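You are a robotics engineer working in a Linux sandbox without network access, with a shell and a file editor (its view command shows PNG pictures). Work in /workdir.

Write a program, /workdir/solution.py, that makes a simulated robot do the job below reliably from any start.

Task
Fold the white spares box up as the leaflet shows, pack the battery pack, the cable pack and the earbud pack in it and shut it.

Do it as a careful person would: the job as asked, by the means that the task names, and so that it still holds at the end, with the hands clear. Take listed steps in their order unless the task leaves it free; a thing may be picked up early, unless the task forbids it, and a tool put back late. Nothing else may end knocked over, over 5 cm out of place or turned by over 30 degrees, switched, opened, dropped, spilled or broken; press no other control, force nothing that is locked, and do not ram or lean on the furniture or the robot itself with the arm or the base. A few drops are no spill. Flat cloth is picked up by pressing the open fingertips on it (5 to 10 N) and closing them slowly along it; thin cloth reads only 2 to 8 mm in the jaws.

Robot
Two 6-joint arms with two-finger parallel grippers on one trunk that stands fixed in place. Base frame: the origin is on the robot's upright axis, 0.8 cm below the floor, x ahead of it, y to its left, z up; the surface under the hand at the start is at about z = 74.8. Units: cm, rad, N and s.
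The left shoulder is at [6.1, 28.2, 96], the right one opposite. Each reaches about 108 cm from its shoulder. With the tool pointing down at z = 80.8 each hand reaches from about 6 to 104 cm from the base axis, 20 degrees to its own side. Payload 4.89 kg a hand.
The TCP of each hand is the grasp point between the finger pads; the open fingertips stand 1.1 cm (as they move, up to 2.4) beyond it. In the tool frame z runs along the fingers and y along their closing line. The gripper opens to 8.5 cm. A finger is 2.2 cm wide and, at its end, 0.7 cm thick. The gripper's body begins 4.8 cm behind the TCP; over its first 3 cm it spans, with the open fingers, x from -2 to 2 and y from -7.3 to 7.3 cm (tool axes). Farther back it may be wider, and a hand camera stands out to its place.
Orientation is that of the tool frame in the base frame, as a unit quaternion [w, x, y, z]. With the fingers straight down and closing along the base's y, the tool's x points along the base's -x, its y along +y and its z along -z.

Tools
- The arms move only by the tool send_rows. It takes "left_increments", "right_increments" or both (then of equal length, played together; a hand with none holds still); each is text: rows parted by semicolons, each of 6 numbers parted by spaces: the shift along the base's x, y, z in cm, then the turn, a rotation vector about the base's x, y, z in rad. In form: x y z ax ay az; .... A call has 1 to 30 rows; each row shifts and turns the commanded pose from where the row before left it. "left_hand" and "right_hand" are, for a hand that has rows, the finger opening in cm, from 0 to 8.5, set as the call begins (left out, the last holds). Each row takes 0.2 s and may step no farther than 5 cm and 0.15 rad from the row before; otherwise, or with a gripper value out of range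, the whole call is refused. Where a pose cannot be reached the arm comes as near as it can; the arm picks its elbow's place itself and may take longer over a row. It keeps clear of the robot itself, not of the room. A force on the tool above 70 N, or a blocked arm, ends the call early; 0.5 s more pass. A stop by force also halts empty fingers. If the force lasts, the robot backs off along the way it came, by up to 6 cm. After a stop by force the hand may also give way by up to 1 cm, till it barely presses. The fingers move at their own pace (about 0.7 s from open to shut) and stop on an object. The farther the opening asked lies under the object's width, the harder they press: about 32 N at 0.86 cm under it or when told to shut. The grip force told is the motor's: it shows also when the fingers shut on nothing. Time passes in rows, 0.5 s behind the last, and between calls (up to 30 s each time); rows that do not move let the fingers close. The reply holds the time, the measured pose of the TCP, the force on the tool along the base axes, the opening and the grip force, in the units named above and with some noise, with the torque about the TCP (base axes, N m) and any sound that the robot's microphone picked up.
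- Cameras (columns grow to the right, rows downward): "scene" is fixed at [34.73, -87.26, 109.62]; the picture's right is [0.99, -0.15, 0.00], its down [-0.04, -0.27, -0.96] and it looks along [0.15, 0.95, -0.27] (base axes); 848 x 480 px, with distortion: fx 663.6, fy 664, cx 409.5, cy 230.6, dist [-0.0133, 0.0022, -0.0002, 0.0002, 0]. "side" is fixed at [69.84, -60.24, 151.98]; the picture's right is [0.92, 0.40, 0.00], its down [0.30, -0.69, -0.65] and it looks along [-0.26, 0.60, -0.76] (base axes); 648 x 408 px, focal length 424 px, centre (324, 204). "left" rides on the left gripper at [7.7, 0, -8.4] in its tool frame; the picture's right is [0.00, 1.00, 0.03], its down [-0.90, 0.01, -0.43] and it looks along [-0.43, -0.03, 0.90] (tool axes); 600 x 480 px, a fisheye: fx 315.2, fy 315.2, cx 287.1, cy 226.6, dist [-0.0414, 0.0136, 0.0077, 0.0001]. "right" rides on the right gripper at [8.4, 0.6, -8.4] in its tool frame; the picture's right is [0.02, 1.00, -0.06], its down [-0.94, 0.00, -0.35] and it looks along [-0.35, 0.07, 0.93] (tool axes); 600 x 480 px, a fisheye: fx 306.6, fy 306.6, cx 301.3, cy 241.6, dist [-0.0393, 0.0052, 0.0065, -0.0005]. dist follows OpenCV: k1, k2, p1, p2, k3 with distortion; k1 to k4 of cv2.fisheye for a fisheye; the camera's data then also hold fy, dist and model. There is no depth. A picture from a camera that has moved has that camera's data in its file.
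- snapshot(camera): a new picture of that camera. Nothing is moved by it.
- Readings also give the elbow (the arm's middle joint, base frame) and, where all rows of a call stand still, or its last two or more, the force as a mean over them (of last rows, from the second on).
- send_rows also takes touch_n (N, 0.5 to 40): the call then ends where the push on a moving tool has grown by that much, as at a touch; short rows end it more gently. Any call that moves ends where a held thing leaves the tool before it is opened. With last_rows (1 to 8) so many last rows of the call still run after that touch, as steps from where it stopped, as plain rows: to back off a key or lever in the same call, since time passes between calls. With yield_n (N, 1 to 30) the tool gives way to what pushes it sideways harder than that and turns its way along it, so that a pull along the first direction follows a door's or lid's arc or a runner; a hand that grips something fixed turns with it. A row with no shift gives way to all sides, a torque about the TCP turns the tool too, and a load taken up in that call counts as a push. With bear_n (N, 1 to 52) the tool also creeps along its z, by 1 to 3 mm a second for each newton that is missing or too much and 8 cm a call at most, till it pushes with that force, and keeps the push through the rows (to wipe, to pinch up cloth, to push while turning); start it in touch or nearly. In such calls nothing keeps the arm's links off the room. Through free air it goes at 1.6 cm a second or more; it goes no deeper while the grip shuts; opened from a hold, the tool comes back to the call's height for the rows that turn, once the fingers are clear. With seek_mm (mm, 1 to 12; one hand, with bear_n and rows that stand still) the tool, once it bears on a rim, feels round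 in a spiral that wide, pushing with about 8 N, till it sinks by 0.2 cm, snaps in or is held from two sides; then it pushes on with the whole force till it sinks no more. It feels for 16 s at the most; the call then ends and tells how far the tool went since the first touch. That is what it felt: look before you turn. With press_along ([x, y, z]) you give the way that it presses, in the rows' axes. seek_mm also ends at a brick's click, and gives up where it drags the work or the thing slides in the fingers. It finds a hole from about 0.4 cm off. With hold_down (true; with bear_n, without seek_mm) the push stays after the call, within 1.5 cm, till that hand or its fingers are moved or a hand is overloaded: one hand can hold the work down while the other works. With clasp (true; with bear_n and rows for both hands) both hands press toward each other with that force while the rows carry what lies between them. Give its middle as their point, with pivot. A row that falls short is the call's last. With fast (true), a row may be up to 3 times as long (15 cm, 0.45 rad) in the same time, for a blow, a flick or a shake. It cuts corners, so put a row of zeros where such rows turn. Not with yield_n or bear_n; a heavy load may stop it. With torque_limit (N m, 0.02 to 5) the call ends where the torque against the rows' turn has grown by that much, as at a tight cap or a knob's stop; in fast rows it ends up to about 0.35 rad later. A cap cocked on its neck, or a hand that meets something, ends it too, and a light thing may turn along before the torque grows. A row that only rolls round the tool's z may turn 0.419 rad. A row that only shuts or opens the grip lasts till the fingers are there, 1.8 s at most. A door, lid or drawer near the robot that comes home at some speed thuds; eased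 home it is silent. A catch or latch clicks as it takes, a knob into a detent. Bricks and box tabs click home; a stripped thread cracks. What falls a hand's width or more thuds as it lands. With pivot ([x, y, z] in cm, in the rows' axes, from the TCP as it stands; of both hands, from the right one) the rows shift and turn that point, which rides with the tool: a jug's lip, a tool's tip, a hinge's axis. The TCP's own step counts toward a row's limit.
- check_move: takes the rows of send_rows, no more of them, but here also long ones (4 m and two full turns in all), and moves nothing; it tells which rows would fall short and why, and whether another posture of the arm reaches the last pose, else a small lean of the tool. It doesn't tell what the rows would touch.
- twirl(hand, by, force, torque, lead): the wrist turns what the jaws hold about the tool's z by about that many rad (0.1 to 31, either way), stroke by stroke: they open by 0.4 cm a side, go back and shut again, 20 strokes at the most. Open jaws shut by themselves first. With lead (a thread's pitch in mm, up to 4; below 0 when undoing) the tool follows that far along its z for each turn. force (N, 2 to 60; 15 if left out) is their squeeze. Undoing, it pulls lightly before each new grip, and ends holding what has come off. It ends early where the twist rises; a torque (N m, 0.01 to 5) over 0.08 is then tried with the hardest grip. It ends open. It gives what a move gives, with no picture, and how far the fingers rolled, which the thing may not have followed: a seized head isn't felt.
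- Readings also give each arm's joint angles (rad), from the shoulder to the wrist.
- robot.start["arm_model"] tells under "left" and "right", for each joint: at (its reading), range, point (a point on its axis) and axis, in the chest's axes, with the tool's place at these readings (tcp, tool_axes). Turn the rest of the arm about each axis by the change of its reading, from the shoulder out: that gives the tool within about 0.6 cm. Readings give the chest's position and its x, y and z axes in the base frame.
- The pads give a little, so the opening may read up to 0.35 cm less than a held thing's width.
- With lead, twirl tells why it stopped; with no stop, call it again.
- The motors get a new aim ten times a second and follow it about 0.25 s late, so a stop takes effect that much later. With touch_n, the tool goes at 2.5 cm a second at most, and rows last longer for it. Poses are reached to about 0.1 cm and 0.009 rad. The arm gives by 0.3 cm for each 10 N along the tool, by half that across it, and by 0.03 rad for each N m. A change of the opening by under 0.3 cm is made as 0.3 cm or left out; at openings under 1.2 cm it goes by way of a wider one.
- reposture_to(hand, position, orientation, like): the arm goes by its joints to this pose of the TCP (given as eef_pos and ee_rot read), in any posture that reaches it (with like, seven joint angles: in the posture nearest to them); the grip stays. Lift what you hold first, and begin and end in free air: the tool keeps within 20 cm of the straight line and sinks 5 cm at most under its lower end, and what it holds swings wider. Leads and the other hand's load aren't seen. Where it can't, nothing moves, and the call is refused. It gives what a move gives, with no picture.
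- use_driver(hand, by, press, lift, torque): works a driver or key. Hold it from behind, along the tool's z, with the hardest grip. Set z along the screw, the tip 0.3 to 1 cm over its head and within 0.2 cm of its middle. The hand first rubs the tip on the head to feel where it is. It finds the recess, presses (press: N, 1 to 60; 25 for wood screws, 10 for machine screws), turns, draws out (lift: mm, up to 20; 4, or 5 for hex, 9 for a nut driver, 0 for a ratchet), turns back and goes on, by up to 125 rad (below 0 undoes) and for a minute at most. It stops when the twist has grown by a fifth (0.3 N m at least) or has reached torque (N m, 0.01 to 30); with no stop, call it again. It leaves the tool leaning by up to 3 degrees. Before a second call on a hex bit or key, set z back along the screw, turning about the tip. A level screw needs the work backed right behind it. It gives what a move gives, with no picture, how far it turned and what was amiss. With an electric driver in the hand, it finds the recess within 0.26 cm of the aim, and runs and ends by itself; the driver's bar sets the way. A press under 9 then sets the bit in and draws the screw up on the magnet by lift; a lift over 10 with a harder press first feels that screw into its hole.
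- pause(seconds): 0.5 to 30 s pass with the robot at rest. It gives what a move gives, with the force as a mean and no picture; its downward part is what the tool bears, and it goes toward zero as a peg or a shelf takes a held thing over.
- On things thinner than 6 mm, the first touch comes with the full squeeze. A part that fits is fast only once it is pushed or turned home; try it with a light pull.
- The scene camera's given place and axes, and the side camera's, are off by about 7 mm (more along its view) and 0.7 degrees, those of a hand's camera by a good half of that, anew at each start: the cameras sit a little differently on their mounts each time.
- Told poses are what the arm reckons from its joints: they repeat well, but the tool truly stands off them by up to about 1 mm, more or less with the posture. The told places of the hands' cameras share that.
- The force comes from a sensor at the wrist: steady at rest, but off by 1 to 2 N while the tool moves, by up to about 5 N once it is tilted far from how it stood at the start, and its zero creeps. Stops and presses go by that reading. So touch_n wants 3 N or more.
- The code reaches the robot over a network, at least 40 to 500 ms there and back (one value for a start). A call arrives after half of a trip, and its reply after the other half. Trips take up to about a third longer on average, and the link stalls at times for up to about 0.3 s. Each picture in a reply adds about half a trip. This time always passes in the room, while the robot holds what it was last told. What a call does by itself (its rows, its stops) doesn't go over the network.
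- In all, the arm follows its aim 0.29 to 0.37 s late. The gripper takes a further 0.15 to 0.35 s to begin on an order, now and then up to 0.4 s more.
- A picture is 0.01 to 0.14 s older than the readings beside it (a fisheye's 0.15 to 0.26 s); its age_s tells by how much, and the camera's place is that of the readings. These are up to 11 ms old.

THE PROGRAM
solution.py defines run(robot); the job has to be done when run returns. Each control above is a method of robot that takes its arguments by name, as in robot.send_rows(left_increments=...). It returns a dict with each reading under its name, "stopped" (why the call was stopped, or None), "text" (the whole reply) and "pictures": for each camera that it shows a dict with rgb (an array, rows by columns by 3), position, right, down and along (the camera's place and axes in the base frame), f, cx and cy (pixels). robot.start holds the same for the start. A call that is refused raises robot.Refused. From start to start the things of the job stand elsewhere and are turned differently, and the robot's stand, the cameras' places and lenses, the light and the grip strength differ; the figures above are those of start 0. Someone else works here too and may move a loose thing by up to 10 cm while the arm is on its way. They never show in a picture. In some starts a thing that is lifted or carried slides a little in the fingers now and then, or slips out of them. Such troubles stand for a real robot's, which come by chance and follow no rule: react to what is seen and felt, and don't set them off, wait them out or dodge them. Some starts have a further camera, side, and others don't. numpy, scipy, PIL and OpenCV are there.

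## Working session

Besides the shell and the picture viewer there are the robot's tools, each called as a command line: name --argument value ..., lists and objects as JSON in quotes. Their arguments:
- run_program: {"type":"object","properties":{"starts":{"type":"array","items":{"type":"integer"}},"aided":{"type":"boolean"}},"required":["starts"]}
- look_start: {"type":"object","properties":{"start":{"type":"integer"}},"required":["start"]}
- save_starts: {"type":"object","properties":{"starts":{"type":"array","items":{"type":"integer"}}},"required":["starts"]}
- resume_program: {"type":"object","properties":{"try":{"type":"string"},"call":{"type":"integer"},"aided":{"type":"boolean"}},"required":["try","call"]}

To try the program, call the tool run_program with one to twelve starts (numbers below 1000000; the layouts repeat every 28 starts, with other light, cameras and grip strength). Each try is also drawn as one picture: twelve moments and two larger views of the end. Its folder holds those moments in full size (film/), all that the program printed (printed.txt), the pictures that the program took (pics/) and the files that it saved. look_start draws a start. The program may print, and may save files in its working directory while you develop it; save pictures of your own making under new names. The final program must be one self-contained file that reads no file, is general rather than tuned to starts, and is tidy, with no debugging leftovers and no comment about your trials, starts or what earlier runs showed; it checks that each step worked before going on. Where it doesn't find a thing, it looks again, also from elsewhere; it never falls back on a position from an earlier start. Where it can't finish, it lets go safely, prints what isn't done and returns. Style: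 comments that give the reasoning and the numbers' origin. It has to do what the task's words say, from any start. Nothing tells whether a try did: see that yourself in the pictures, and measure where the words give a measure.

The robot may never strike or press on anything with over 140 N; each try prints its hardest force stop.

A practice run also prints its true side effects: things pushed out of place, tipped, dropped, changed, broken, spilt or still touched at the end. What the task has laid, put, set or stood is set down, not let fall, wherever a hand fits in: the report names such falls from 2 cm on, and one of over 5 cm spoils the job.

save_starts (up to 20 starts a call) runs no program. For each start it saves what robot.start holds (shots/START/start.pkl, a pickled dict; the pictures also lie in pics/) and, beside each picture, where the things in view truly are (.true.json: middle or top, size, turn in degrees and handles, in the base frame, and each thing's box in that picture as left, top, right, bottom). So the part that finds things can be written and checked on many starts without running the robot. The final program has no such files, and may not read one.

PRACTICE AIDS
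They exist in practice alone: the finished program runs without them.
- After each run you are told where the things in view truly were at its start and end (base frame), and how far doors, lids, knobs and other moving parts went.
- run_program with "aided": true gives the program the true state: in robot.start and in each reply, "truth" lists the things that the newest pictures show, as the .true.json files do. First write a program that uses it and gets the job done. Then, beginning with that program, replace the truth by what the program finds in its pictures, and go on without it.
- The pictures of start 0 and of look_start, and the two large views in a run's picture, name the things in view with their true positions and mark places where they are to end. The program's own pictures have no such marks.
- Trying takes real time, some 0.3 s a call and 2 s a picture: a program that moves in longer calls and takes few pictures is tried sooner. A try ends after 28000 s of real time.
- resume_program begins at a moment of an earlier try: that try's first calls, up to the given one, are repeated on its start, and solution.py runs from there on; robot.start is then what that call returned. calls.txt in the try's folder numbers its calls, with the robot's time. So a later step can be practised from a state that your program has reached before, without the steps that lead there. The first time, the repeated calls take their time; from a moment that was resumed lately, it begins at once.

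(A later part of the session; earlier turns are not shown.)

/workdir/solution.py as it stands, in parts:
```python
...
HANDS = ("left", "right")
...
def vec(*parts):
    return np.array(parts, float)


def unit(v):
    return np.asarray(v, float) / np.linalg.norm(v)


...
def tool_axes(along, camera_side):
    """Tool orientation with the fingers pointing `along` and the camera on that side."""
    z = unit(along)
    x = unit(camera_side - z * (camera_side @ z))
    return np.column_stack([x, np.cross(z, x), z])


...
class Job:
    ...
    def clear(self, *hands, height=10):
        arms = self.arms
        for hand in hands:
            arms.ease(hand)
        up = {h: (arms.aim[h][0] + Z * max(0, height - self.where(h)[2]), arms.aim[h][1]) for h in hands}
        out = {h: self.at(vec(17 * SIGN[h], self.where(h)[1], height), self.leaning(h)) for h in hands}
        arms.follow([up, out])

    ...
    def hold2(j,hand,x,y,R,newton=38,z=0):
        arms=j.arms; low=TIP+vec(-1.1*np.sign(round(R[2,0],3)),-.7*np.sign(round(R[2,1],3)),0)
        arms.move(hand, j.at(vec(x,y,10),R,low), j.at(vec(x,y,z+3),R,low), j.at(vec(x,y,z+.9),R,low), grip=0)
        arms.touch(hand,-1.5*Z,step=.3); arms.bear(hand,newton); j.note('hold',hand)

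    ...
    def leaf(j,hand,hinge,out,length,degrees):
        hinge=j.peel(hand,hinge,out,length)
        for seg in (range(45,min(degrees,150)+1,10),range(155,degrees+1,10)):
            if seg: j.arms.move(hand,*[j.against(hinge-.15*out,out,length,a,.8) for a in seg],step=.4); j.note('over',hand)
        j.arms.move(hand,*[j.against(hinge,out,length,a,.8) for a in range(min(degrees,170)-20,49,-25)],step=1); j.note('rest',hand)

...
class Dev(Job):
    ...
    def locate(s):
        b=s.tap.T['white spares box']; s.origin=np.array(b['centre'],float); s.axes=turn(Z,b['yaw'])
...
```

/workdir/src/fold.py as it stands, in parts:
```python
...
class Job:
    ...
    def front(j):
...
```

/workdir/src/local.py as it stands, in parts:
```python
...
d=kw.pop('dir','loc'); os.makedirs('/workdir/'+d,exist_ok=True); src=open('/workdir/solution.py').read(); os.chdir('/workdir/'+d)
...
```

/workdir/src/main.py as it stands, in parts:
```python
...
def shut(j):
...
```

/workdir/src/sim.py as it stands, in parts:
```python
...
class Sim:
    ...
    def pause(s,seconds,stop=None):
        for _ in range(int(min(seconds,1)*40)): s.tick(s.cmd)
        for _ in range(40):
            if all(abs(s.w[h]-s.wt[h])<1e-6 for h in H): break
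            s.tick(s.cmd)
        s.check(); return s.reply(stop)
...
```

```bash
cd /workdir && ls src runs && wc -l src/*.py
```

```text
runs:
003_start2
004_start8
005_start8
006_start8
007_start8
008_start11
009_start14
010_start14
011_start14
012_start3
013_start3
014_start3
015_start3
016_start3
017_start3
018_start3
019_start3
020_start3
021_start3
022_start3
023_start3

src:
aid.py
cam.py
e1.py
e2.py
e3.py
e4.py
e5.py
fold.py
job0.py
lib0.py
local.py
main.py
motion.py
ov.py
show.py
sim.py
x0.py
x1.py
   34 src/aid.py
   24 src/cam.py
   24 src/e1.py
   27 src/e2.py
   41 src/e3.py
   72 src/e4.py
   20 src/e5.py
  165 src/fold.py
   59 src/job0.py
   68 src/lib0.py
   16 src/local.py
   35 src/main.py
  153 src/motion.py
   27 src/ov.py
   15 src/show.py
  221 src/sim.py
   24 src/x0.py
   24 src/x1.py
 1049 total
```

```bash
cd /workdir && cat src/motion.py src/fold.py
```

```text
import re

import cv2
import numpy as np
from scipy.optimize import least_squares
from scipy.spatial.transform import Rotation

X, Y, Z = np.eye(3)
HANDS = ("left", "right")
# The box is worked on with its front toward the robot, so each hand has its own side of it.
SIGN = {"left": -1, "right": 1}
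OTHER = {"left": "right", "right": "left"}


class Failed(Exception):
    """A step did not work and there is no safe way to go on with it."""


# ---------------------------------------------------------------- geometry

def vec(*parts):
    return np.array(parts, float)


def unit(v):
    return np.asarray(v, float) / np.linalg.norm(v)


def turn(axis, degrees):
    return Rotation.from_rotvec(unit(axis) * np.radians(degrees)).as_matrix()


def swing(start, toward, degrees):
    """The unit vector `start`, swung toward the perpendicular one `toward`."""
    return start * np.cos(np.radians(degrees)) + toward * np.sin(np.radians(degrees))


def tool_axes(along, camera_side):
    """Tool orientation with the fingers pointing `along` and the camera on that side."""
    z = unit(along)
    x = unit(camera_side - z * (camera_side @ z))
    return np.column_stack([x, np.cross(z, x), z])


def tip_length(opening):
    """How far the fingertips stand beyond the TCP: they ride on links 5.7 cm long."""
    return np.sqrt(5.715 ** 2 - (opening / 2 - 0.49) ** 2) - 3.304


TIP = vec(0, 0, tip_length(0))      # middle of the shut fingertips, in the tool frame
NAIL = TIP - 1.1 * X                # their edge on the side away from the camera


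# ---------------------------------------------------------------- the arms

class Arms:
    """Keeps the commanded poses and turns lists of poses into rows."""

    MAX_TURN = 0.14                 # rad a row, just under the limit
    GIVE = 0.03                     # cm that the arm yields for each newton

    def __init__(self, robot):
        self.robot = robot
        self.reply = robot.start
        self.aim = {h: self.pose(h) for h in HANDS}
        self.heard = ""
        self.bearing = set()

    def pose(self, hand):
        rotation = Rotation.from_quat(np.roll(self.reply[hand + "_ee_rot"], -1))
        return np.array(self.reply[hand + "_eef_pos"], float), rotation.as_matrix()

    def force(self, hand):
        return np.array(self.reply[hand + "_ft_force"], float)

    def opening(self, hand):
        return self.reply[hand + "_opening"]

    def between(self, start, goals, step):
        """Poses of all hands from `start` to `goals`, in rows of at most `step` cm."""
        spans = {h: (p - start[h][0], Rotation.from_matrix(R @ start[h][1].T).as_rotvec())
                 for h, (p, R) in goals.items()}
        count = max(max(np.linalg.norm(d) / step, np.linalg.norm(a) / self.MAX_TURN)
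                    for d, a in spans.values())
        count = max(1, int(np.ceil(count - 1e-6)))
        return [{h: (start[h][0] + d * k, Rotation.from_rotvec(a * k).as_matrix() @ start[h][1])
                 for h, (d, a) in spans.items()} for k in np.arange(1, count + 1) / count]

    def follow(self, waypoints, step=4.0, grip=None, **options):
        """Go through waypoints ({hand: pose}). Tells whether an asked-for touch ended it."""
        rows, here = [], self.aim
        for goals in waypoints:
            rows += self.between(here, goals, step)
            here = goals
        for first in range(0, len(rows), 30):
            call = dict(options)
            chunk = rows[first:first + 30]
            before = dict(self.aim)
            for hand in chunk[0]:
                lines = []
                for row in chunk:
                    (p0, R0), (p, R) = self.aim[hand], row[hand]
                    numbers = np.r_[p - p0, Rotation.from_matrix(R @ R0.T).as_rotvec()]
                    lines.append(" ".join("%.5f" % n for n in numbers))
                    self.aim[hand] = row[hand]
                call[hand + "_increments"] = "; ".join(lines)
                if grip is not None:
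                    call[hand + "_hand"] = float(grip)
            self.reply = self.robot.send_rows(**call)
            self.heard += " ".join(line for line in self.reply["text"].split("\n")
                                   if "sound" in line or "heard" in line)
            why = self.reply["stopped"]
            if why and "as was asked" in why:
                # The command now lies on the line of travel, as far along as the tool got.
                for hand in chunk[0]:
                    (p0, R0), way = before[hand], self.aim[hand][0] - before[hand][0]
                    way = way / max(np.linalg.norm(way), 1e-9)
                    self.aim[hand] = (p0 + way * ((self.pose(hand)[0] - p0) @ way), R0)
                return True
            if why:
                self.aim.update({hand: self.pose(hand) for hand in chunk[0]})
                if "left the tool" not in why:
                    raise Failed(why)
                # Card that gives way between the jaws reads like that too, so go on.
                row = first + int(re.search(r"row (\d+)", why).group(1)) - 1
                return self.follow(rows[row:], step * 1.01, grip, **options)
        return False

    def move(self, hand, *poses, **options):
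        return self.follow([{hand: pose} for pose in poses], **options)

    def shift(self, hand, by, **options):
        p, R = self.aim[hand]
        return self.move(hand, (p + by, R), **options)

    def set_grip(self, hand, opening):
        self.shift(hand, 0 * Z, grip=opening)

    def touch(self, hand, by, newton=4, step=0.2):
        """Go by at most `by`, slowly, till something is felt."""
        return self.shift(hand, by, step=step, touch_n=newton)

    def bear(self, hand, newton):
        """Press straight down, and keep that up while the other hand works."""
        self.move(hand, *[self.aim[hand]] * 5, bear_n=newton, hold_down=True, press_along=[0, 0, -1])
        self.bearing.add(hand)

    def ease(self, hand):
        """End that press. It crept by an untold way, so the aim is taken anew in free air."""
        if hand in self.bearing:
            self.bearing.discard(hand)
            self.shift(hand, 2.2 * Z, step=1.2)
            self.aim[hand] = self.pose(hand)


# ---------------------------------------------------------------- folding
HALF = 0.14
SIDE_X, WALL_Y, WALL_H = 10.15, 5.65, 3.92
EAR_Y = 5.32
LID_D, WING_X, WING_H, FLAP_H = 10.27, 9.7, 3.08, 3.0


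def facing(out):
    camera = -Y if abs(out @ Y) > 0.5 else out
    return tool_axes(-Z, camera), TIP - 1.1 * (camera @ out) * X


def chain(fw,wt,iw,r=3.7):
    d=lambda a: swing(-Y,Z,a)
    return -Y*WALL_Y+WALL_H*d(fw)+.68*d(fw+wt)+r*d(fw+wt+iw)-HALF*swing(Z,Y,fw+wt+iw)


class Job:
    def __init__(self, robot):
        self.arms = Arms(robot)
        self.origin, self.axes = np.zeros(3), np.eye(3)

    def note(self, tag, hand=None):
        pass

    def at(self, point, axes, on_tool=TIP):
        """The pose that puts a point of the tool on a point of the box frame."""
        R = self.axes @ axes
        return self.origin + self.axes @ point - R @ on_tool, R

    def where(self, hand, on_tool=TIP):
        p, R = self.arms.aim[hand]
        return self.axes.T @ (p + R @ on_tool - self.origin)

    def felt(self, hand):
        return self.axes.T @ self.arms.force(hand)

    def leaning(self, hand, degrees=0):
        out = X * SIGN[hand]
        return tool_axes(-swing(Z, out, degrees), out)

    def clear(self, *hands, height=10):
        arms = self.arms
        for hand in hands:
            arms.ease(hand)
        up = {h: (arms.aim[h][0] + Z * max(0, height - self.where(h)[2]), arms.aim[h][1]) for h in hands}
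        out = {h: self.at(vec(17 * SIGN[h], self.where(h)[1], height), self.leaning(h)) for h in hands}
        arms.follow([up, out])

    def hold(self, hand, x, y, lean=28, newton=38, height=10):
        arms, R = self.arms, self.leaning(hand, lean)
        heel = TIP + 1.1 * X
        arms.move(hand, self.at(vec(x, y, height), R, heel), self.at(vec(x, y, 3), R, heel), self.at(vec(x, y, 0.9), R, heel), grip=0)
        if not arms.touch(hand, -1.5 * Z, step=0.3):
            raise Failed("the card is not under the holding hand")
        arms.bear(hand, newton)
        self.note('hold', hand)

    def peel(self, hand, hinge, out, length, degrees=30, bite=0.55):
        arms, (R, nail) = self.arms, facing(out)
        way = -np.sign(np.cross(Z, out) @ (X * SIGN[hand] - Y))
        cocked = lambda yaw, roll: turn(Z, way * yaw) @ turn(out, way * roll) @ R
        beside = hinge + out * (length + 0.7)
        arms.move(hand, self.at(beside + self.where(hand)[2] * Z, cocked(8, 0), nail), grip=0)
        for attempt in range(4):
            arms.move(hand, *[self.at(beside + z * Z, cocked(8, 0), nail) for z in (2.5, 0.5)])
            arms.touch(hand, -1.5 * Z, step=0.15)
            arms.shift(hand, 0.03 * Z)
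            arms.touch(hand, self.axes @ out * -2, step=0.1)
            edge = self.where(hand, nail) - 0.1 * out
            centre = edge - out * length
            self.note('edge', hand)
            walk = [self.at(edge - depth * out + z * Z, cocked(yaw, roll), nail) for yaw, roll, depth, z in
                    ((8, 0, 0.25, 0), (8, 0, 0.25, 0), (8, 0, 0.25, 0), (8, 5, 0.3, 0.08), (8, 10, 0.3, 0.17), (8, 15, 0.3, 0.25), (8, 15, 0.3, 0.25),
                     (3, 15, 0.35, 0.25), (-3, 15, 0.35, 0.25), (-8, 15, 0.3, 0.25), (-8, 8, 0.35, 0.2), (-8, 0, 0.4, 0.15))]
            arms.move(hand, *walk, step=0.1)
            arms.move(hand, *[self.at(centre + length * swing(out, Z, a) - bite * out, R, nail) for a in np.linspace(12 / length, degrees, 7)], step=0.2)
            self.note('peeled', hand)
            if self.felt(hand) @ out > 2.5:
                return centre + HALF * Z
            arms.move(hand, self.at(beside + (length * .5 + 1) * Z, R, nail))
        raise Failed("a panel would not lift")

    def against(self, hinge, out, length, degrees, low=0.9):
        """Upright shut fingers on the outer face of a panel that stands at that angle."""
        up = swing(out, Z, degrees)
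        spot = hinge + length * up - HALF * swing(Z, -out, degrees) - low * (Z if degrees < 90 else up)
        return self.at(spot, *facing(out))

    def fold_side(self, hand):
        out = X * SIGN[hand]
        self.hold(OTHER[hand], -2 * SIGN[hand], 0)
        hinge = self.peel(hand, out * SIDE_X, out, WALL_H)
        self.arms.move(hand, *[self.against(hinge - 0.2 * out, out, WALL_H, a) for a in range(48, 179, 10)], step=0.4)
        self.note('over', hand)
        self.arms.move(hand, *[self.against(hinge, out, WALL_H, a) for a in (140, 115, 90, 60)], step=1)
        self.note('side', hand)

    def fold_ears(self, hand, side=86):
        out = X * SIGN[hand]
        up, inward = swing(out, Z, side), swing(Z, -out, side)
        R = tool_axes(-Z, out)
        for end in (-Y, Y):
            spot = lambda a, r=3.3, h=2.0: self.at(out * SIDE_X + end * EAR_Y + up * h + r * swing(end, inward, a), R)
            self.arms.move(hand, spot(-85, h=6), spot(-85))
            self.arms.move(hand, *[spot(a) for a in range(-60, 136, 15)], step=0.9)
            self.note('ear', hand)
            self.arms.move(hand, *[spot(a) for a in (110, 85, 60)], spot(55, h=6), step=1.5)
            self.note('rest', hand)

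    def walls(self):
        self.fold_side("right"); self.clear(*HANDS)
        self.fold_side("left"); self.fold_ears("left"); self.clear(*HANDS)
        self.hold("left", -2, 0); self.fold_ears("right"); self.clear(*HANDS)

    def hold2(j,hand,x,y,R,newton=38,z=0):
        arms=j.arms; low=TIP+vec(-1.1*np.sign(round(R[2,0],3)),-.7*np.sign(round(R[2,1],3)),0)
        arms.move(hand, j.at(vec(x,y,10),R,low), j.at(vec(x,y,z+3),R,low), j.at(vec(x,y,z+.9),R,low), grip=0)
        arms.touch(hand,-1.5*Z,step=.3); arms.bear(hand,newton); j.note('hold',hand)

    def nudge(j):
        P=lambda x,z:{h:j.at(vec(x*SIGN[h],0,z),j.leaning(h),NAIL) for h in HANDS}
        j.arms.follow([P(13,6),P(13,3)],grip=0); j.arms.follow([P(9.9,3)],step=.5); j.note('nudge','right')
        j.arms.follow([P(13,3)],step=1); j.note('rest'); j.clear(*HANDS)

    def front(j):
        arms=j.arms; hand='right'; x=2.5*X
        j.hold2('left',-5.5,2,tool_axes(-unit(Z+.36*Y-.25*X),-Y))
        R=tool_axes(-Z,-Y)
        j.peel(hand,x-Y*9.57,-Y,4.38,55)
        arms.move(hand,j.at(x+vec(0,-8.3,3.6),R,NAIL),step=.3); j.note('curl',hand); j.locate()
        R=tool_axes(-swing(Z,-Y,22),-Y)
        arms.move(hand,j.at(x+vec(0,-11.4,2.5),R,NAIL),j.at(x+vec(0,-11,.9),R,NAIL),step=.8)
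        arms.move(hand,*[j.at(x+chain(a,52,0,.4),R,NAIL) for a in (2,10,15,20,30,40,50,60,70,80,92)],step=.3); j.note('raise',hand)
        arms.move(hand,j.at(x+chain(65,52,0,.5),R,NAIL),j.at(x+vec(0,-11.5,4.5),R,NAIL),step=1); j.note('rest',hand); j.locate()
        w=5
        arms.move(hand,j.jaw(vec(0,-11.5,7),55,w),grip=w)
        for seg in (((45,45),(65,52),(80,57)),((90,60),)):
            arms.move(hand,*[j.jaw(chain(a,t,2,2.7),55,w) for a,t in seg],step=.6); j.note('up',hand)
        T=vec(0,-5.79,1.4)
        for wt,iw in ((75,5),(88,12),(90,25),(90,40),(90,55),(88,72)):
            L=chain(90,wt,iw,2.8); w=np.linalg.norm(L-T); lean=np.degrees(np.arctan2(*(L-T)[[2,1]]))
            arms.move(hand,j.jaw(L,max(lean,0),w),step=.2,grip=w-.2); j.note('pinch',hand)

    def jaw(j,p,lean,w):
        R=tool_axes(-swing(Z,-Y,lean),X)
        return j.at(2.5*X+p-swing(Y,Z,lean)*w/2,R,Z*tip_length(w))

    def latch(j):
        arms=j.arms; hand='right'
        for w,g in ((2.0,2.0),(1.4,1.2),(1.,0)):
            arms.move(hand,j.jaw(vec(0,-5.79+w,.55),0,w),step=.2,grip=g); j.note('latch',hand)
        print([l for l in arms.reply['text'].split('\n') if not l.startswith(('left','right','chest'))])
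        arms.set_grip(hand,6); j.note('open',hand); j.clear(*HANDS)

    def leaf(j,hand,hinge,out,length,degrees):
        hinge=j.peel(hand,hinge,out,length)
        for seg in (range(45,min(degrees,150)+1,10),range(155,degrees+1,10)):
            if seg: j.arms.move(hand,*[j.against(hinge-.15*out,out,length,a,.8) for a in seg],step=.4); j.note('over',hand)
        j.arms.move(hand,*[j.against(hinge,out,length,a,.8) for a in range(min(degrees,170)-20,49,-25)],step=1); j.note('rest',hand)

    def lid(j,bw,la,r,x=0):
        return x*X+Y*WALL_Y+WALL_H*swing(Y,Z,bw)+r*swing(Y,Z,bw+la)-HALF*swing(Z,-Y,bw+la)
```

```bash
cd /workdir && cat src/aid.py src/main.py src/x0.py mk lg crop; cat src/local.py src/cam.py
```

```text
# ---- development aids (not part of the final program)
import pickle
np.set_printoptions(precision=1, suppress=True, linewidth=160)
class Tap:
    def __init__(s, r): s.r=r; s.start=r.start; s.Refused=r.Refused; s.T={}; s.n=0; s.eat(r.start); s.sound=''
    def eat(s, rep):
        s.fresh=set()
        for t in rep.get('truth', []): k=t['name'].replace('white spares box ', ''); s.T[k]=t; s.fresh.add(k)
    def __getattr__(s, k):
        def f(**a):
            rep=getattr(s.r,k)(**a); s.n+=1; s.eat(rep)
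            s.sound+=' '.join(l for l in rep['text'].split('\n') if 'sound' in l or 'heard' in l or 'click' in l); return rep
        return f
class Dev(Job):
    def __init__(s, robot):
        s.tap=Tap(robot); super().__init__(s.tap); s.log=[]; s.seen={}; s.f=open('log.txt','w'); s.raw=robot
    def locate(s):
        b=s.tap.T['white spares box']; s.origin=np.array(b['centre'],float); s.axes=turn(Z,b['yaw'])
    def note(s, tag, hand=None):
        T=s.tap.T; now={''.join(w[0] for w in k.split()):round(v['now']) for k,v in T.items() if 'now' in v}
        if 'white spares box' in T: b=T['white spares box']; now['box']='%s/%.0f/%.0f'%(','.join('%.1f'%(a+0.) for a in np.round(s.axes.T@(b['centre']-s.origin),1)),b['yaw'],b['tilt'])
        ch=' '.join('%s=%s'%kv for kv in now.items() if s.seen.get(kv[0],0)!=kv[1]); s.seen=now
        line='%d %s '%(s.tap.n,tag)
        if hand:
            p,R=s.arms.pose(hand); w=s.arms.opening(hand); f=lambda v:','.join('%.1f'%a for a in v)
            line+='%s(%s) F(%s) '%(hand[0],f(s.axes.T@(p+R[:,2]*tip_length(w)-s.origin)),f(s.felt(hand)))+('w%.2f '%w if w>.05 else '')
            if np.linalg.norm(s.felt(OTHER[hand]))>3: line+='O(%s) '%','.join('%.0f'%a for a in s.felt(OTHER[hand]))
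        s.f.write(line+ch+' '+s.tap.sound+'\n'); s.f.flush(); s.tap.sound=''
        s.log.append(('%d %s'%(s.tap.n,tag),{h:(*s.arms.pose(h),s.arms.opening(h)) for h in HANDS},dict(T))); pickle.dump(s.log,open('log.pkl','wb'))
        if type(s.raw).__name__=='Sim': s.raw.tag='%d %s'%(s.tap.n,tag)
    def save(s,n):
        if type(s.raw).__name__=='Sim': s.raw.save(n)
def leaves(j,flap=185):
    for h in HANDS:
        j.hold(OTHER[h],-2*SIGN[h],15.5); j.leaf(h,vec(WING_X*SIGN[h],15.6,0),X*SIGN[h],WING_H,185); j.clear(*HANDS); j.locate()
    j.hold2('left',-5.5,14,tool_axes(-unit(Z-.3*X),-Y)); j.leaf('right',vec(3,19.84,0),Y,3.0,flap); j.clear(*HANDS); j.locate()
def shut(j):
    a=j.arms; R,nail=facing(Y); h='right'
    j.hold2('left',-5.5,0,tool_axes(-unit(Z-.3*X-.2*Y),-Y))
    j.peel(h,vec(3,5.65,0),Y,14.33,20,.4)
    a.move(h,*[j.against(vec(3,5.65,0),Y,14.19,t,.5) for t in range(25,66,5)],step=.6); j.note('up',h)
    a.move(h,*[j.against(vec(3,5.65,0),Y,14.19,t,.5+(t-65)*.09) for t in range(70,96,5)],step=.6); j.note('up',h)
    a.move(h,*[j.against(vec(3,5.65,0),Y,14.19,t,3) for t in range(85,34,-10)],step=2); j.note('rest',h)
    a.ease('left'); a.shift('left',6*Z); j.locate()
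    j.hold2('left',-6,-5.3,tool_axes(-unit(Z-.5*X-.3*Y),-X),25,z=4)
    R=tool_axes(-swing(Z,X,15),X); low=TIP-.7*np.sign(R[1,1])*Y+1.1*X
    a.move(h,j.at(j.lid(35,0,10,3)+2*Y,R,low))
    a.move(h,*[j.at(j.lid(t,0,8.5,3)+.5*Y,R,low) for t in range(40,91,10)],step=1); j.note('up',h)
    for seg in ((10,20,30),(40,45)):
        a.move(h,*[j.at(j.lid(91,t,8.5-t*.02,3),R,low) for t in seg],step=.5); j.note('lid',h)
    a.ease('left'); a.shift('left',j.axes@vec(-10,-4,2)); j.note('free',h)
    for seg in ((55,),(65,),(72,),(80,),(88,),(92,)):
        a.move(h,*[j.at(j.lid(91,t,7.6,3),R,low) for t in seg],step=.4); j.note('lid',h)
    for k in range(3): a.shift(h,Z*(1+k)); j.note('off',h)
def run(robot):
    j=Dev(robot); T=j.tap.T
    if 'left_still pressing with' in robot.start: j.arms.bearing.add('left')
    j.locate(); now=lambda n:T.get(n,{'now':0})['now']
    try:
        if now('left side')<30: j.clear(*HANDS); j.walls(); j.locate(); j.nudge(); j.save('walls')
        if now('front wall')<30: j.locate(); j.front()
        if now('wall top')<85 or j.arms.bearing: j.latch(); j.save('front')
        j.tap.snapshot(camera='right'); j.locate(); j.note('front')
        if now('front wall')<80: return
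        if now('lid flap')<30: leaves(j); j.save('leaves')
        shut(j)
    except Failed as e: print(e)
def chain(fw,wt,iw,r=3.7):
    d=lambda a: swing(-Y,Z,a)
    return -Y*WALL_Y+WALL_H*d(fw)+.68*d(fw+wt)+r*d(fw+wt+iw)-HALF*swing(Z,Y,fw+wt+iw)
def tuck(j):
    arms=j.arms; hand='right'; x=2.5*X
    def spot(p,lean,w):
        R=tool_axes(-swing(Z,-Y,lean),X)
        return j.at(x+p-swing(Y,Z,lean)*w/2,R,Z*tip_length(w))
    w=4.5
    arms.move(hand,spot(vec(0,-11,6),40,w),grip=w)
    for seg in (((45,45),(58,60),(68,78)),((74,88),(82,92))):
        arms.move(hand,*[spot(chain(a,t,4,2.3),40,w) for a,t in seg],step=.6); j.note('up',hand)
    T=vec(0,-5.79,1.2)
    for iw in (15,28,42,56,70,82,90):
        L=chain(90,90,iw,2.6); w=np.linalg.norm(L-T); lean=min(np.degrees(np.arctan2(*(L-T)[[2,1]])),(90-iw)*.6)
        arms.move(hand,spot(L,lean,w),step=.2,grip=w-.2); j.note('pinch',hand)
        if iw==42: j.tap.snapshot(camera='right')
    print(arms.reply['text'], [k for k in arms.reply])
    arms.set_grip(hand,.3); j.note('hard',hand); j.tap.snapshot(camera='right')
    arms.set_grip(hand,6); j.note('open',hand); j.clear(*HANDS); j.note('end'); j.tap.snapshot(camera='right')
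def run(robot):
    j=Dev(robot); j.arms.bearing.add('left'); j.locate(); j.note('start')
    try: tuck(j)
    except Failed as e: print(e)
#!/bin/sh
cd /workdir; cat src/motion.py src/fold.py src/aid.py src/${1:-main}.py > solution.py
#!/bin/sh
d=$(ls -d runs/$1*); sed 's/O([^)]*) //' $d/log.txt | grep -v -E "${2:-hold|edge}"; tail -1 $d/calls.txt
#!/usr/bin/env python3
"""crop x0 y0 x1 y1 scale cols files... -> v/a.png"""
import sys,cv2,numpy as np
x0,y0,x1,y1=map(int,sys.argv[1:5]); k=float(sys.argv[5]); c=int(sys.argv[6])
ims=[cv2.resize(cv2.imread(f)[y0:y1,x0:x1],None,fx=k,fy=k,interpolation=cv2.INTER_CUBIC if k>1 else cv2.INTER_AREA) for f in sys.argv[7:]]
for im,f in zip(ims,sys.argv[7:]): cv2.putText(im,f.split('/')[-1][:-4],(3,12),0,.4,(0,0,255),1)
c=min(c,len(ims)); ims+=[ims[0]*0]*(-len(ims)%c)
cv2.imwrite('/workdir/v/a.png',np.vstack([np.hstack(ims[i:i+c]) for i in range(0,len(ims),c)]))
"""python3 src/local.py [key=value ...]: run solution.py on my local model"""
import sys,os,time; sys.path.insert(0,'/workdir/src')
from sim import *
kw={k:eval(v) for k,v in (a.split('=') for a in sys.argv[1:])}
d=kw.pop('dir','loc'); os.makedirs('/workdir/'+d,exist_ok=True); src=open('/workdir/solution.py').read(); os.chdir('/workdir/'+d)
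load=kw.pop('load',None); s=Sim(**{k:v for k,v in kw.items() if k.islower()})
import pickle
def save(n): pickle.dump((s.d.qpos.copy(),s.mx,s.rest,s.cmd,s.w,s.wt,s.d.eq_active.copy()),open('/workdir/loc/%s.state'%n,'wb'))
s.save=save
if load:
    s.d.qpos[:],s.mx,s.rest,s.cmd,s.w,s.wt,s.d.eq_active[:]=pickle.load(open('/workdir/loc/%s.state'%load,'rb')); [s.shape(h) for h in H]; s.start=s.pause(.3)
g={k:v for k,v in kw.items() if k.isupper()}; exec(compile(src,'/workdir/solution.py','exec'),g); t=time.time()
try: g['run'](s)
except g['Failed'] as e: print('FAILED',e)
print('sim %.0fs wall %.0fs'%(s.d.time,time.time()-t))
for k,v in s.minclear.items(): print('  WARN after',k,v)
import numpy as np, cv2, json
from PIL import Image
def load(path):
    c=json.load(open(path+'.json')); c={k:(np.array(v,float) if isinstance(v,list) else v) for k,v in c.items()}
    c['rgb']=np.array(Image.open(path+'.png').convert('RGB')); return c
def project(c,P):
    d=np.asarray(P,float)-c['position']
    x,y,z=d@c['right'],d@c['down'],d@c['along']
    k=c.get('dist')
    if c.get('model')=='fisheye':
        r=np.hypot(x,y)+1e-9; t=np.arctan2(r,z); t2=t*t
        s=t*(1+t2*(k[0]+t2*(k[1]+t2*(k[2]+t2*k[3]))))/r
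        u,v=x*s,y*s
    else:
        z=np.maximum(z,1e-3); u,v=x/z,y/z
        if k is not None:
            r2=u*u+v*v; s=1+r2*(k[0]+r2*(k[1]+r2*k[4]))
            u,v=u*s+2*k[2]*u*v+k[3]*(r2+2*u*u), v*s+k[2]*(r2+2*v*v)+2*k[3]*u*v
    return np.stack([c['cx']+c['f']*u,c['cy']+c.get('fy',c['f'])*v],-1)
def ortho(c,org,ex,ey,xr,yr,ppc):
    xs=np.arange(xr[0],xr[1],1/ppc); ys=np.arange(yr[1],yr[0],-1/ppc)
    P=np.asarray(org)+xs[None,:,None]*np.asarray(ex)+ys[:,None,None]*np.asarray(ey)
    uv=(project(c,P)-0.5).astype(np.float32)
    return cv2.remap(c['rgb'],uv[...,0],uv[...,1],cv2.INTER_CUBIC)
```

View /workdir/start0/pics/000_side.png

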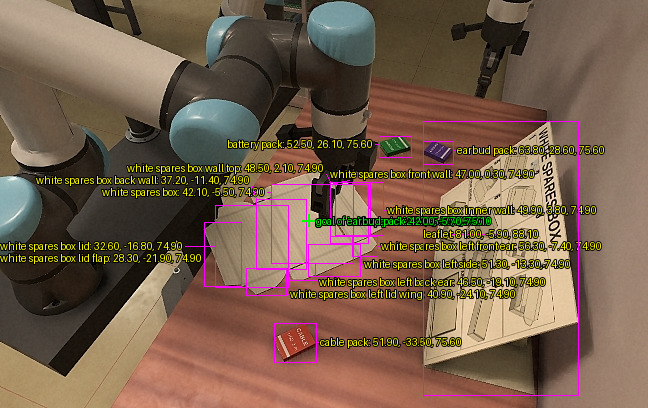

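```bash
cd /workdir && cat > /tmp/mkstate.py <<'E'
import sys,pickle; sys.path.insert(0,'/workdir/src')
from sim import *
s=Sim()
for n,a,mx,rest in [('front wall',90,100,45),('wall top',90,100,45),('inner wall',90,100,50)]+[(h+' side',84,155,84) for h in H]+[(h+' front ear',90,150,80) for h in H]+[(h+' back ear',79,150,79) for h in H]:
    i=s.N.index(n); s.d.qpos[s.Q[i]]=np.radians(a); s.mx[i]=mx; s.rest[i]=rest
s.d.eq_active[2:5]=1
r=s.pause(1); print([(t['name'][17:],t.get('now')) for t in r['truth'] if 'now' in t])
pickle.dump((s.d.qpos.copy(),s.mx,s.rest,s.cmd,s.w,s.wt,s.d.eq_active.copy()),open('/workdir/loc/front.state','wb'))
E
python3 /tmp/mkstate.py; ./mk; python3 src/local.py "load='front'"; cat loc/log.txt
```

```text
[('front wall', 90.0), ('wall top', 90.0), ('inner wall', 90.0), ('back wall', 0.0), ('lid', -0.0), ('lid flap', 0.0), ('right side', 88.9), ('right front ear', 89.4), ('right back ear', 79.0), ('right lid wing', 0.0), ('left side', 88.9), ('left front ear', 89.4), ('left back ear', 79.0), ('left lid wing', -0.0)]
a panel would not lift
sim 132s wall 39s
  WARN after ('39 edge', 'hands') (1.14, ('left link12', 'right cam'))
  WARN after ('46 edge', 'hands') (1.15, ('left link12', 'right cam'))
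  WARN after ('53 edge', 'hands') (1.15, ('left link12', 'right cam'))
  WARN after ('60 edge', 'hands') (1.15, ('left link12', 'right cam'))
1 front fw=90 wt=90 iw=90 rs=89 rfe=89 rbe=79 ls=89 lfe=89 lbe=79 box=0.0,0.0,0.0/-90/0 
4 hold r(1.0,15.5,0.6) F(-0.2,-0.0,36.0)  
9 edge l(-14.0,15.8,-0.1) F(-0.3,0.0,0.1) O(-0,-0,36)  
11 peeled l(-13.2,15.6,1.5) F(-11.0,-0.7,3.3) O(2,0,36) llw=39 box=0.1,0.0,0.0/-90/0 
12 over l(-8.9,15.6,1.5) F(-2.8,-0.1,1.9) O(2,0,36) llw=144 
13 over l(-8.4,15.6,0.1) F(-1.2,-0.1,5.4) O(2,0,36) llw=180 
14 rest l(-12.9,15.6,1.5) F(0.0,0.0,0.0) O(2,0,36) llw=108 
19 hold l(-1.0,15.5,0.6) F(0.2,0.0,36.1) box=0.0,0.0,0.0/-90/0 
24 edge r(14.0,15.8,-0.1) F(0.3,-0.0,0.0) O(0,-0,36)  
26 peeled r(13.2,15.6,1.5) F(10.9,-0.6,3.1) O(-2,-0,36) rlw=38 box=-0.1,0.0,0.0/-90/0 
27 over r(8.9,15.6,1.5) F(2.6,0.0,2.1) O(-2,-0,36) rlw=143 
28 over r(8.4,15.6,0.1) F(0.7,0.0,6.1) O(-2,-0,36) rlw=180 
29 rest r(12.9,15.6,1.5) F(0.0,0.0,0.0) O(-2,-0,36) rlw=108 
34 hold l(-4.8,14.0,0.2) F(0.0,-0.1,35.9) box=0.0,0.0,0.0/-90/0 
39 edge r(2.8,24.0,-0.1) F(0.0,0.2,0.1) O(0,-0,36)  
41 peeled r(3.0,23.0,1.4) F(0.0,0.0,0.0) O(0,-4,36) lf=2 box=-0.3,-0.3,0.0/-91/0 
46 edge r(2.8,23.7,-0.1) F(0.0,1.0,-0.5) O(-1,-2,35)  
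48 peeled r(3.0,22.7,1.4) F(0.0,0.0,0.0) O(1,-5,36) lf=4 box=-0.6,-0.6,0.0/-92/0 
53 edge r(2.8,23.4,-0.1) F(0.0,0.3,0.2) O(1,-3,36) box=-0.6,-0.5,0.0/-92/0 
55 peeled r(3.0,22.3,1.4) F(0.0,0.0,0.0) O(1,-5,37) box=-1.0,-0.8,0.0/-94/0 
60 edge r(2.8,23.1,-0.1) F(0.0,0.4,0.1) O(2,-2,36)  
62 peeled r(3.0,22.0,1.4) F(0.0,0.0,0.0) O(1,-5,36) box=-1.3,-1.1,0.0/-95/0 
```

```bash
cd /workdir && python3 - <<'E'
import re
s=open('src/main.py').read()
s=s.replace("j.hold2('left',-5.5,14,tool_axes(-unit(Z-.3*X),-Y)); j.leaf('right',vec(3,19.84,0),Y,3.0,flap); j.clear(*HANDS); j.locate()","return")
s=s.replace("        shut(j)\n","")
open('src/x2.py','w').write(s)
E
./mk x2; tail -15 solution.py
```

```text
    for seg in ((55,),(65,),(72,),(80,),(88,),(92,)):
        a.move(h,*[j.at(j.lid(91,t,7.6,3),R,low) for t in seg],step=.4); j.note('lid',h)
    for k in range(3): a.shift(h,Z*(1+k)); j.note('off',h)
def run(robot):
    j=Dev(robot); T=j.tap.T
    if 'left_still pressing with' in robot.start: j.arms.bearing.add('left')
    j.locate(); now=lambda n:T.get(n,{'now':0})['now']
    try:
        if now('left side')<30: j.clear(*HANDS); j.walls(); j.locate(); j.nudge(); j.save('walls')
        if now('front wall')<30: j.locate(); j.front()
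        if now('wall top')<85 or j.arms.bearing: j.latch(); j.save('front')
        j.tap.snapshot(camera='right'); j.locate(); j.note('front')
        if now('front wall')<80: return
        if now('lid flap')<30: leaves(j); j.save('leaves')
    except Failed as e: print(e)
```

resume_program --try "023_start3" --call 79 --aided true

```text
start 3: the program ran to its end; ended at 232 s after 7 calls; force stops 0; side effects: none; picture: runs/024_start3/film.png
truly, at the start (base frame, cm): white spares box middle [62.2, -1.9, 73.5], turned -107.0 degrees; battery pack middle [49.9, 27.8, 74.2], turned 90.0 degrees; white spares box inside top [62.3, -2.0, 73.6], turned -107.0 degrees; cable pack middle [50.0, 17.7, 74.1], turned -162.0 degrees; earbud pack middle [47.3, -26.2, 74.1], turned -39.0 degrees; white spares box right side middle [58.6, -13.5, 73.5], turned to 0.0 degrees (shut 90.0, open 0.0); white spares box right back ear middle [65.8, -15.7, 73.5], turned to 0.0 degrees (shut 90.0, open 0.0); white spares box right front ear middle [51.2, -11.2, 73.5], turned to 0.0 degrees (shut 90.0, open 0.0); white spares box right lid wing middle [73.2, -17.0, 73.5], turned to 0.0 degrees (shut 90.0, open 0.0); white spares box back wall middle [69.5, -4.2, 73.5], turned to -0.0 degrees (shut 90.0, open 0.0); white spares box front wall middle [54.9, 0.3, 73.5], turned to -0.0 degrees (shut 90.0, open 0.0); white spares box lid middle [76.2, -6.3, 73.5], turned to -0.0 degrees (shut 90.0, open 0.0); white spares box wall top middle [52.7, 1.0, 73.5], turned to -0.0 degrees (shut 90.0, open 0.0); white spares box left front ear middle [58.4, 11.9, 73.5], turned to 0.0 degrees (shut 90.0, open 0.0); white spares box inner wall middle [50.6, 1.7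, 73.5], turned to 0.0 degrees (shut 90.0, open 0.0); white spares box left side middle [65.8, 9.6, 73.5], turned to 0.0 degrees (shut 90.0, open 0.0)
truly, at the end (base frame, cm): white spares box middle [62.9, -2.0, 73.5], turned -106.0 degrees; battery pack middle [49.9, 27.8, 74.2], turned 90.0 degrees; white spares box inside top [63.1, -2.0, 73.6], turned -106.0 degrees; cable pack middle [50.0, 17.7, 74.1], turned -162.0 degrees; earbud pack middle [47.3, -26.2, 74.1], turned -39.0 degrees; white spares box left side middle [65.8, 8.1, 75.4], turned to 80.1 degrees (shut 90.0, open 0.0); white spares box right side middle [60.0, -12.1, 75.4], turned to 81.0 degrees (shut 90.0, open 0.0); white spares box right front ear middle [55.2, -8.2, 75.8], turned to 80.2 degrees (shut 90.0, open 0.0); white spares box left back ear middle [70.7, 4.4, 75.8], turned to 79.0 degrees (shut 90.0, open 0.0); white spares box left front ear middle [59.6, 7.4, 75.8], turned to 79.6 degrees (shut 90.0, open 0.0); white spares box right back ear middle [66.1, -11.6, 75.7], turned to 79.2 degrees (shut 90.0, open 0.0); white spares box inner wall middle [57.0, -0.3, 77.9], turned to 60.5 degrees (shut 90.0, open 0.0); white spares box wall top middle [55.3, 0.2, 76.9], turned to 45.9 degrees (shut 90.0, open 0.0); white spares box left lid wing middle [80.4, 4.5, 73.5], turned to 0.0 degrees (shut 90.0, open 0.0); white spares box front wall middle [56.3, -0.1, 75.1], turned to 52.8 degrees (shut 90.0, open 0.0); white spares box back wall middle [70.2, -4.1, 73.5], turned to -0.0 degrees (shut 90.0, open 0.0)
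truly, parts that move: white spares box right side turns from 90 (shut) to 0 (open) degrees: 0 at the start, 0 to 92 on the way, 81 at the end; white spares box right back ear turns from 90 (shut) to 0 (open) degrees: 0 at the start, 0 to 79.2 on the way, 79.2 at the end; white spares box right front ear turns from 90 (shut) to 0 (open) degrees: 0 at the start, 0 to 116.5 on the way, 80.2 at the end; white spares box right lid wing turns from 90 (shut) to 0 (open) degrees: 0 at the start, 0 to 0 on the way, 0 at the end; white spares box back wall turns from 90 (shut) to 0 (open) degrees: -0 at the start, -0 to 0.1 on the way, -0 at the end; white spares box front wall turns from 90 (shut) to 0 (open) degrees: -0 at the start, -0 to 92 on the way, 52.8 at the end; white spares box lid turns from 90 (shut) to 0 (open) degrees: -0 at the start, -0 to 0.1 on the way, 0 at the end; white spares box wall top turns from 90 (shut) to 0 (open) degrees: -0 at the start, -0 to 82.8 on the way, 45.9 at the end
['time_s: 223.0']
```

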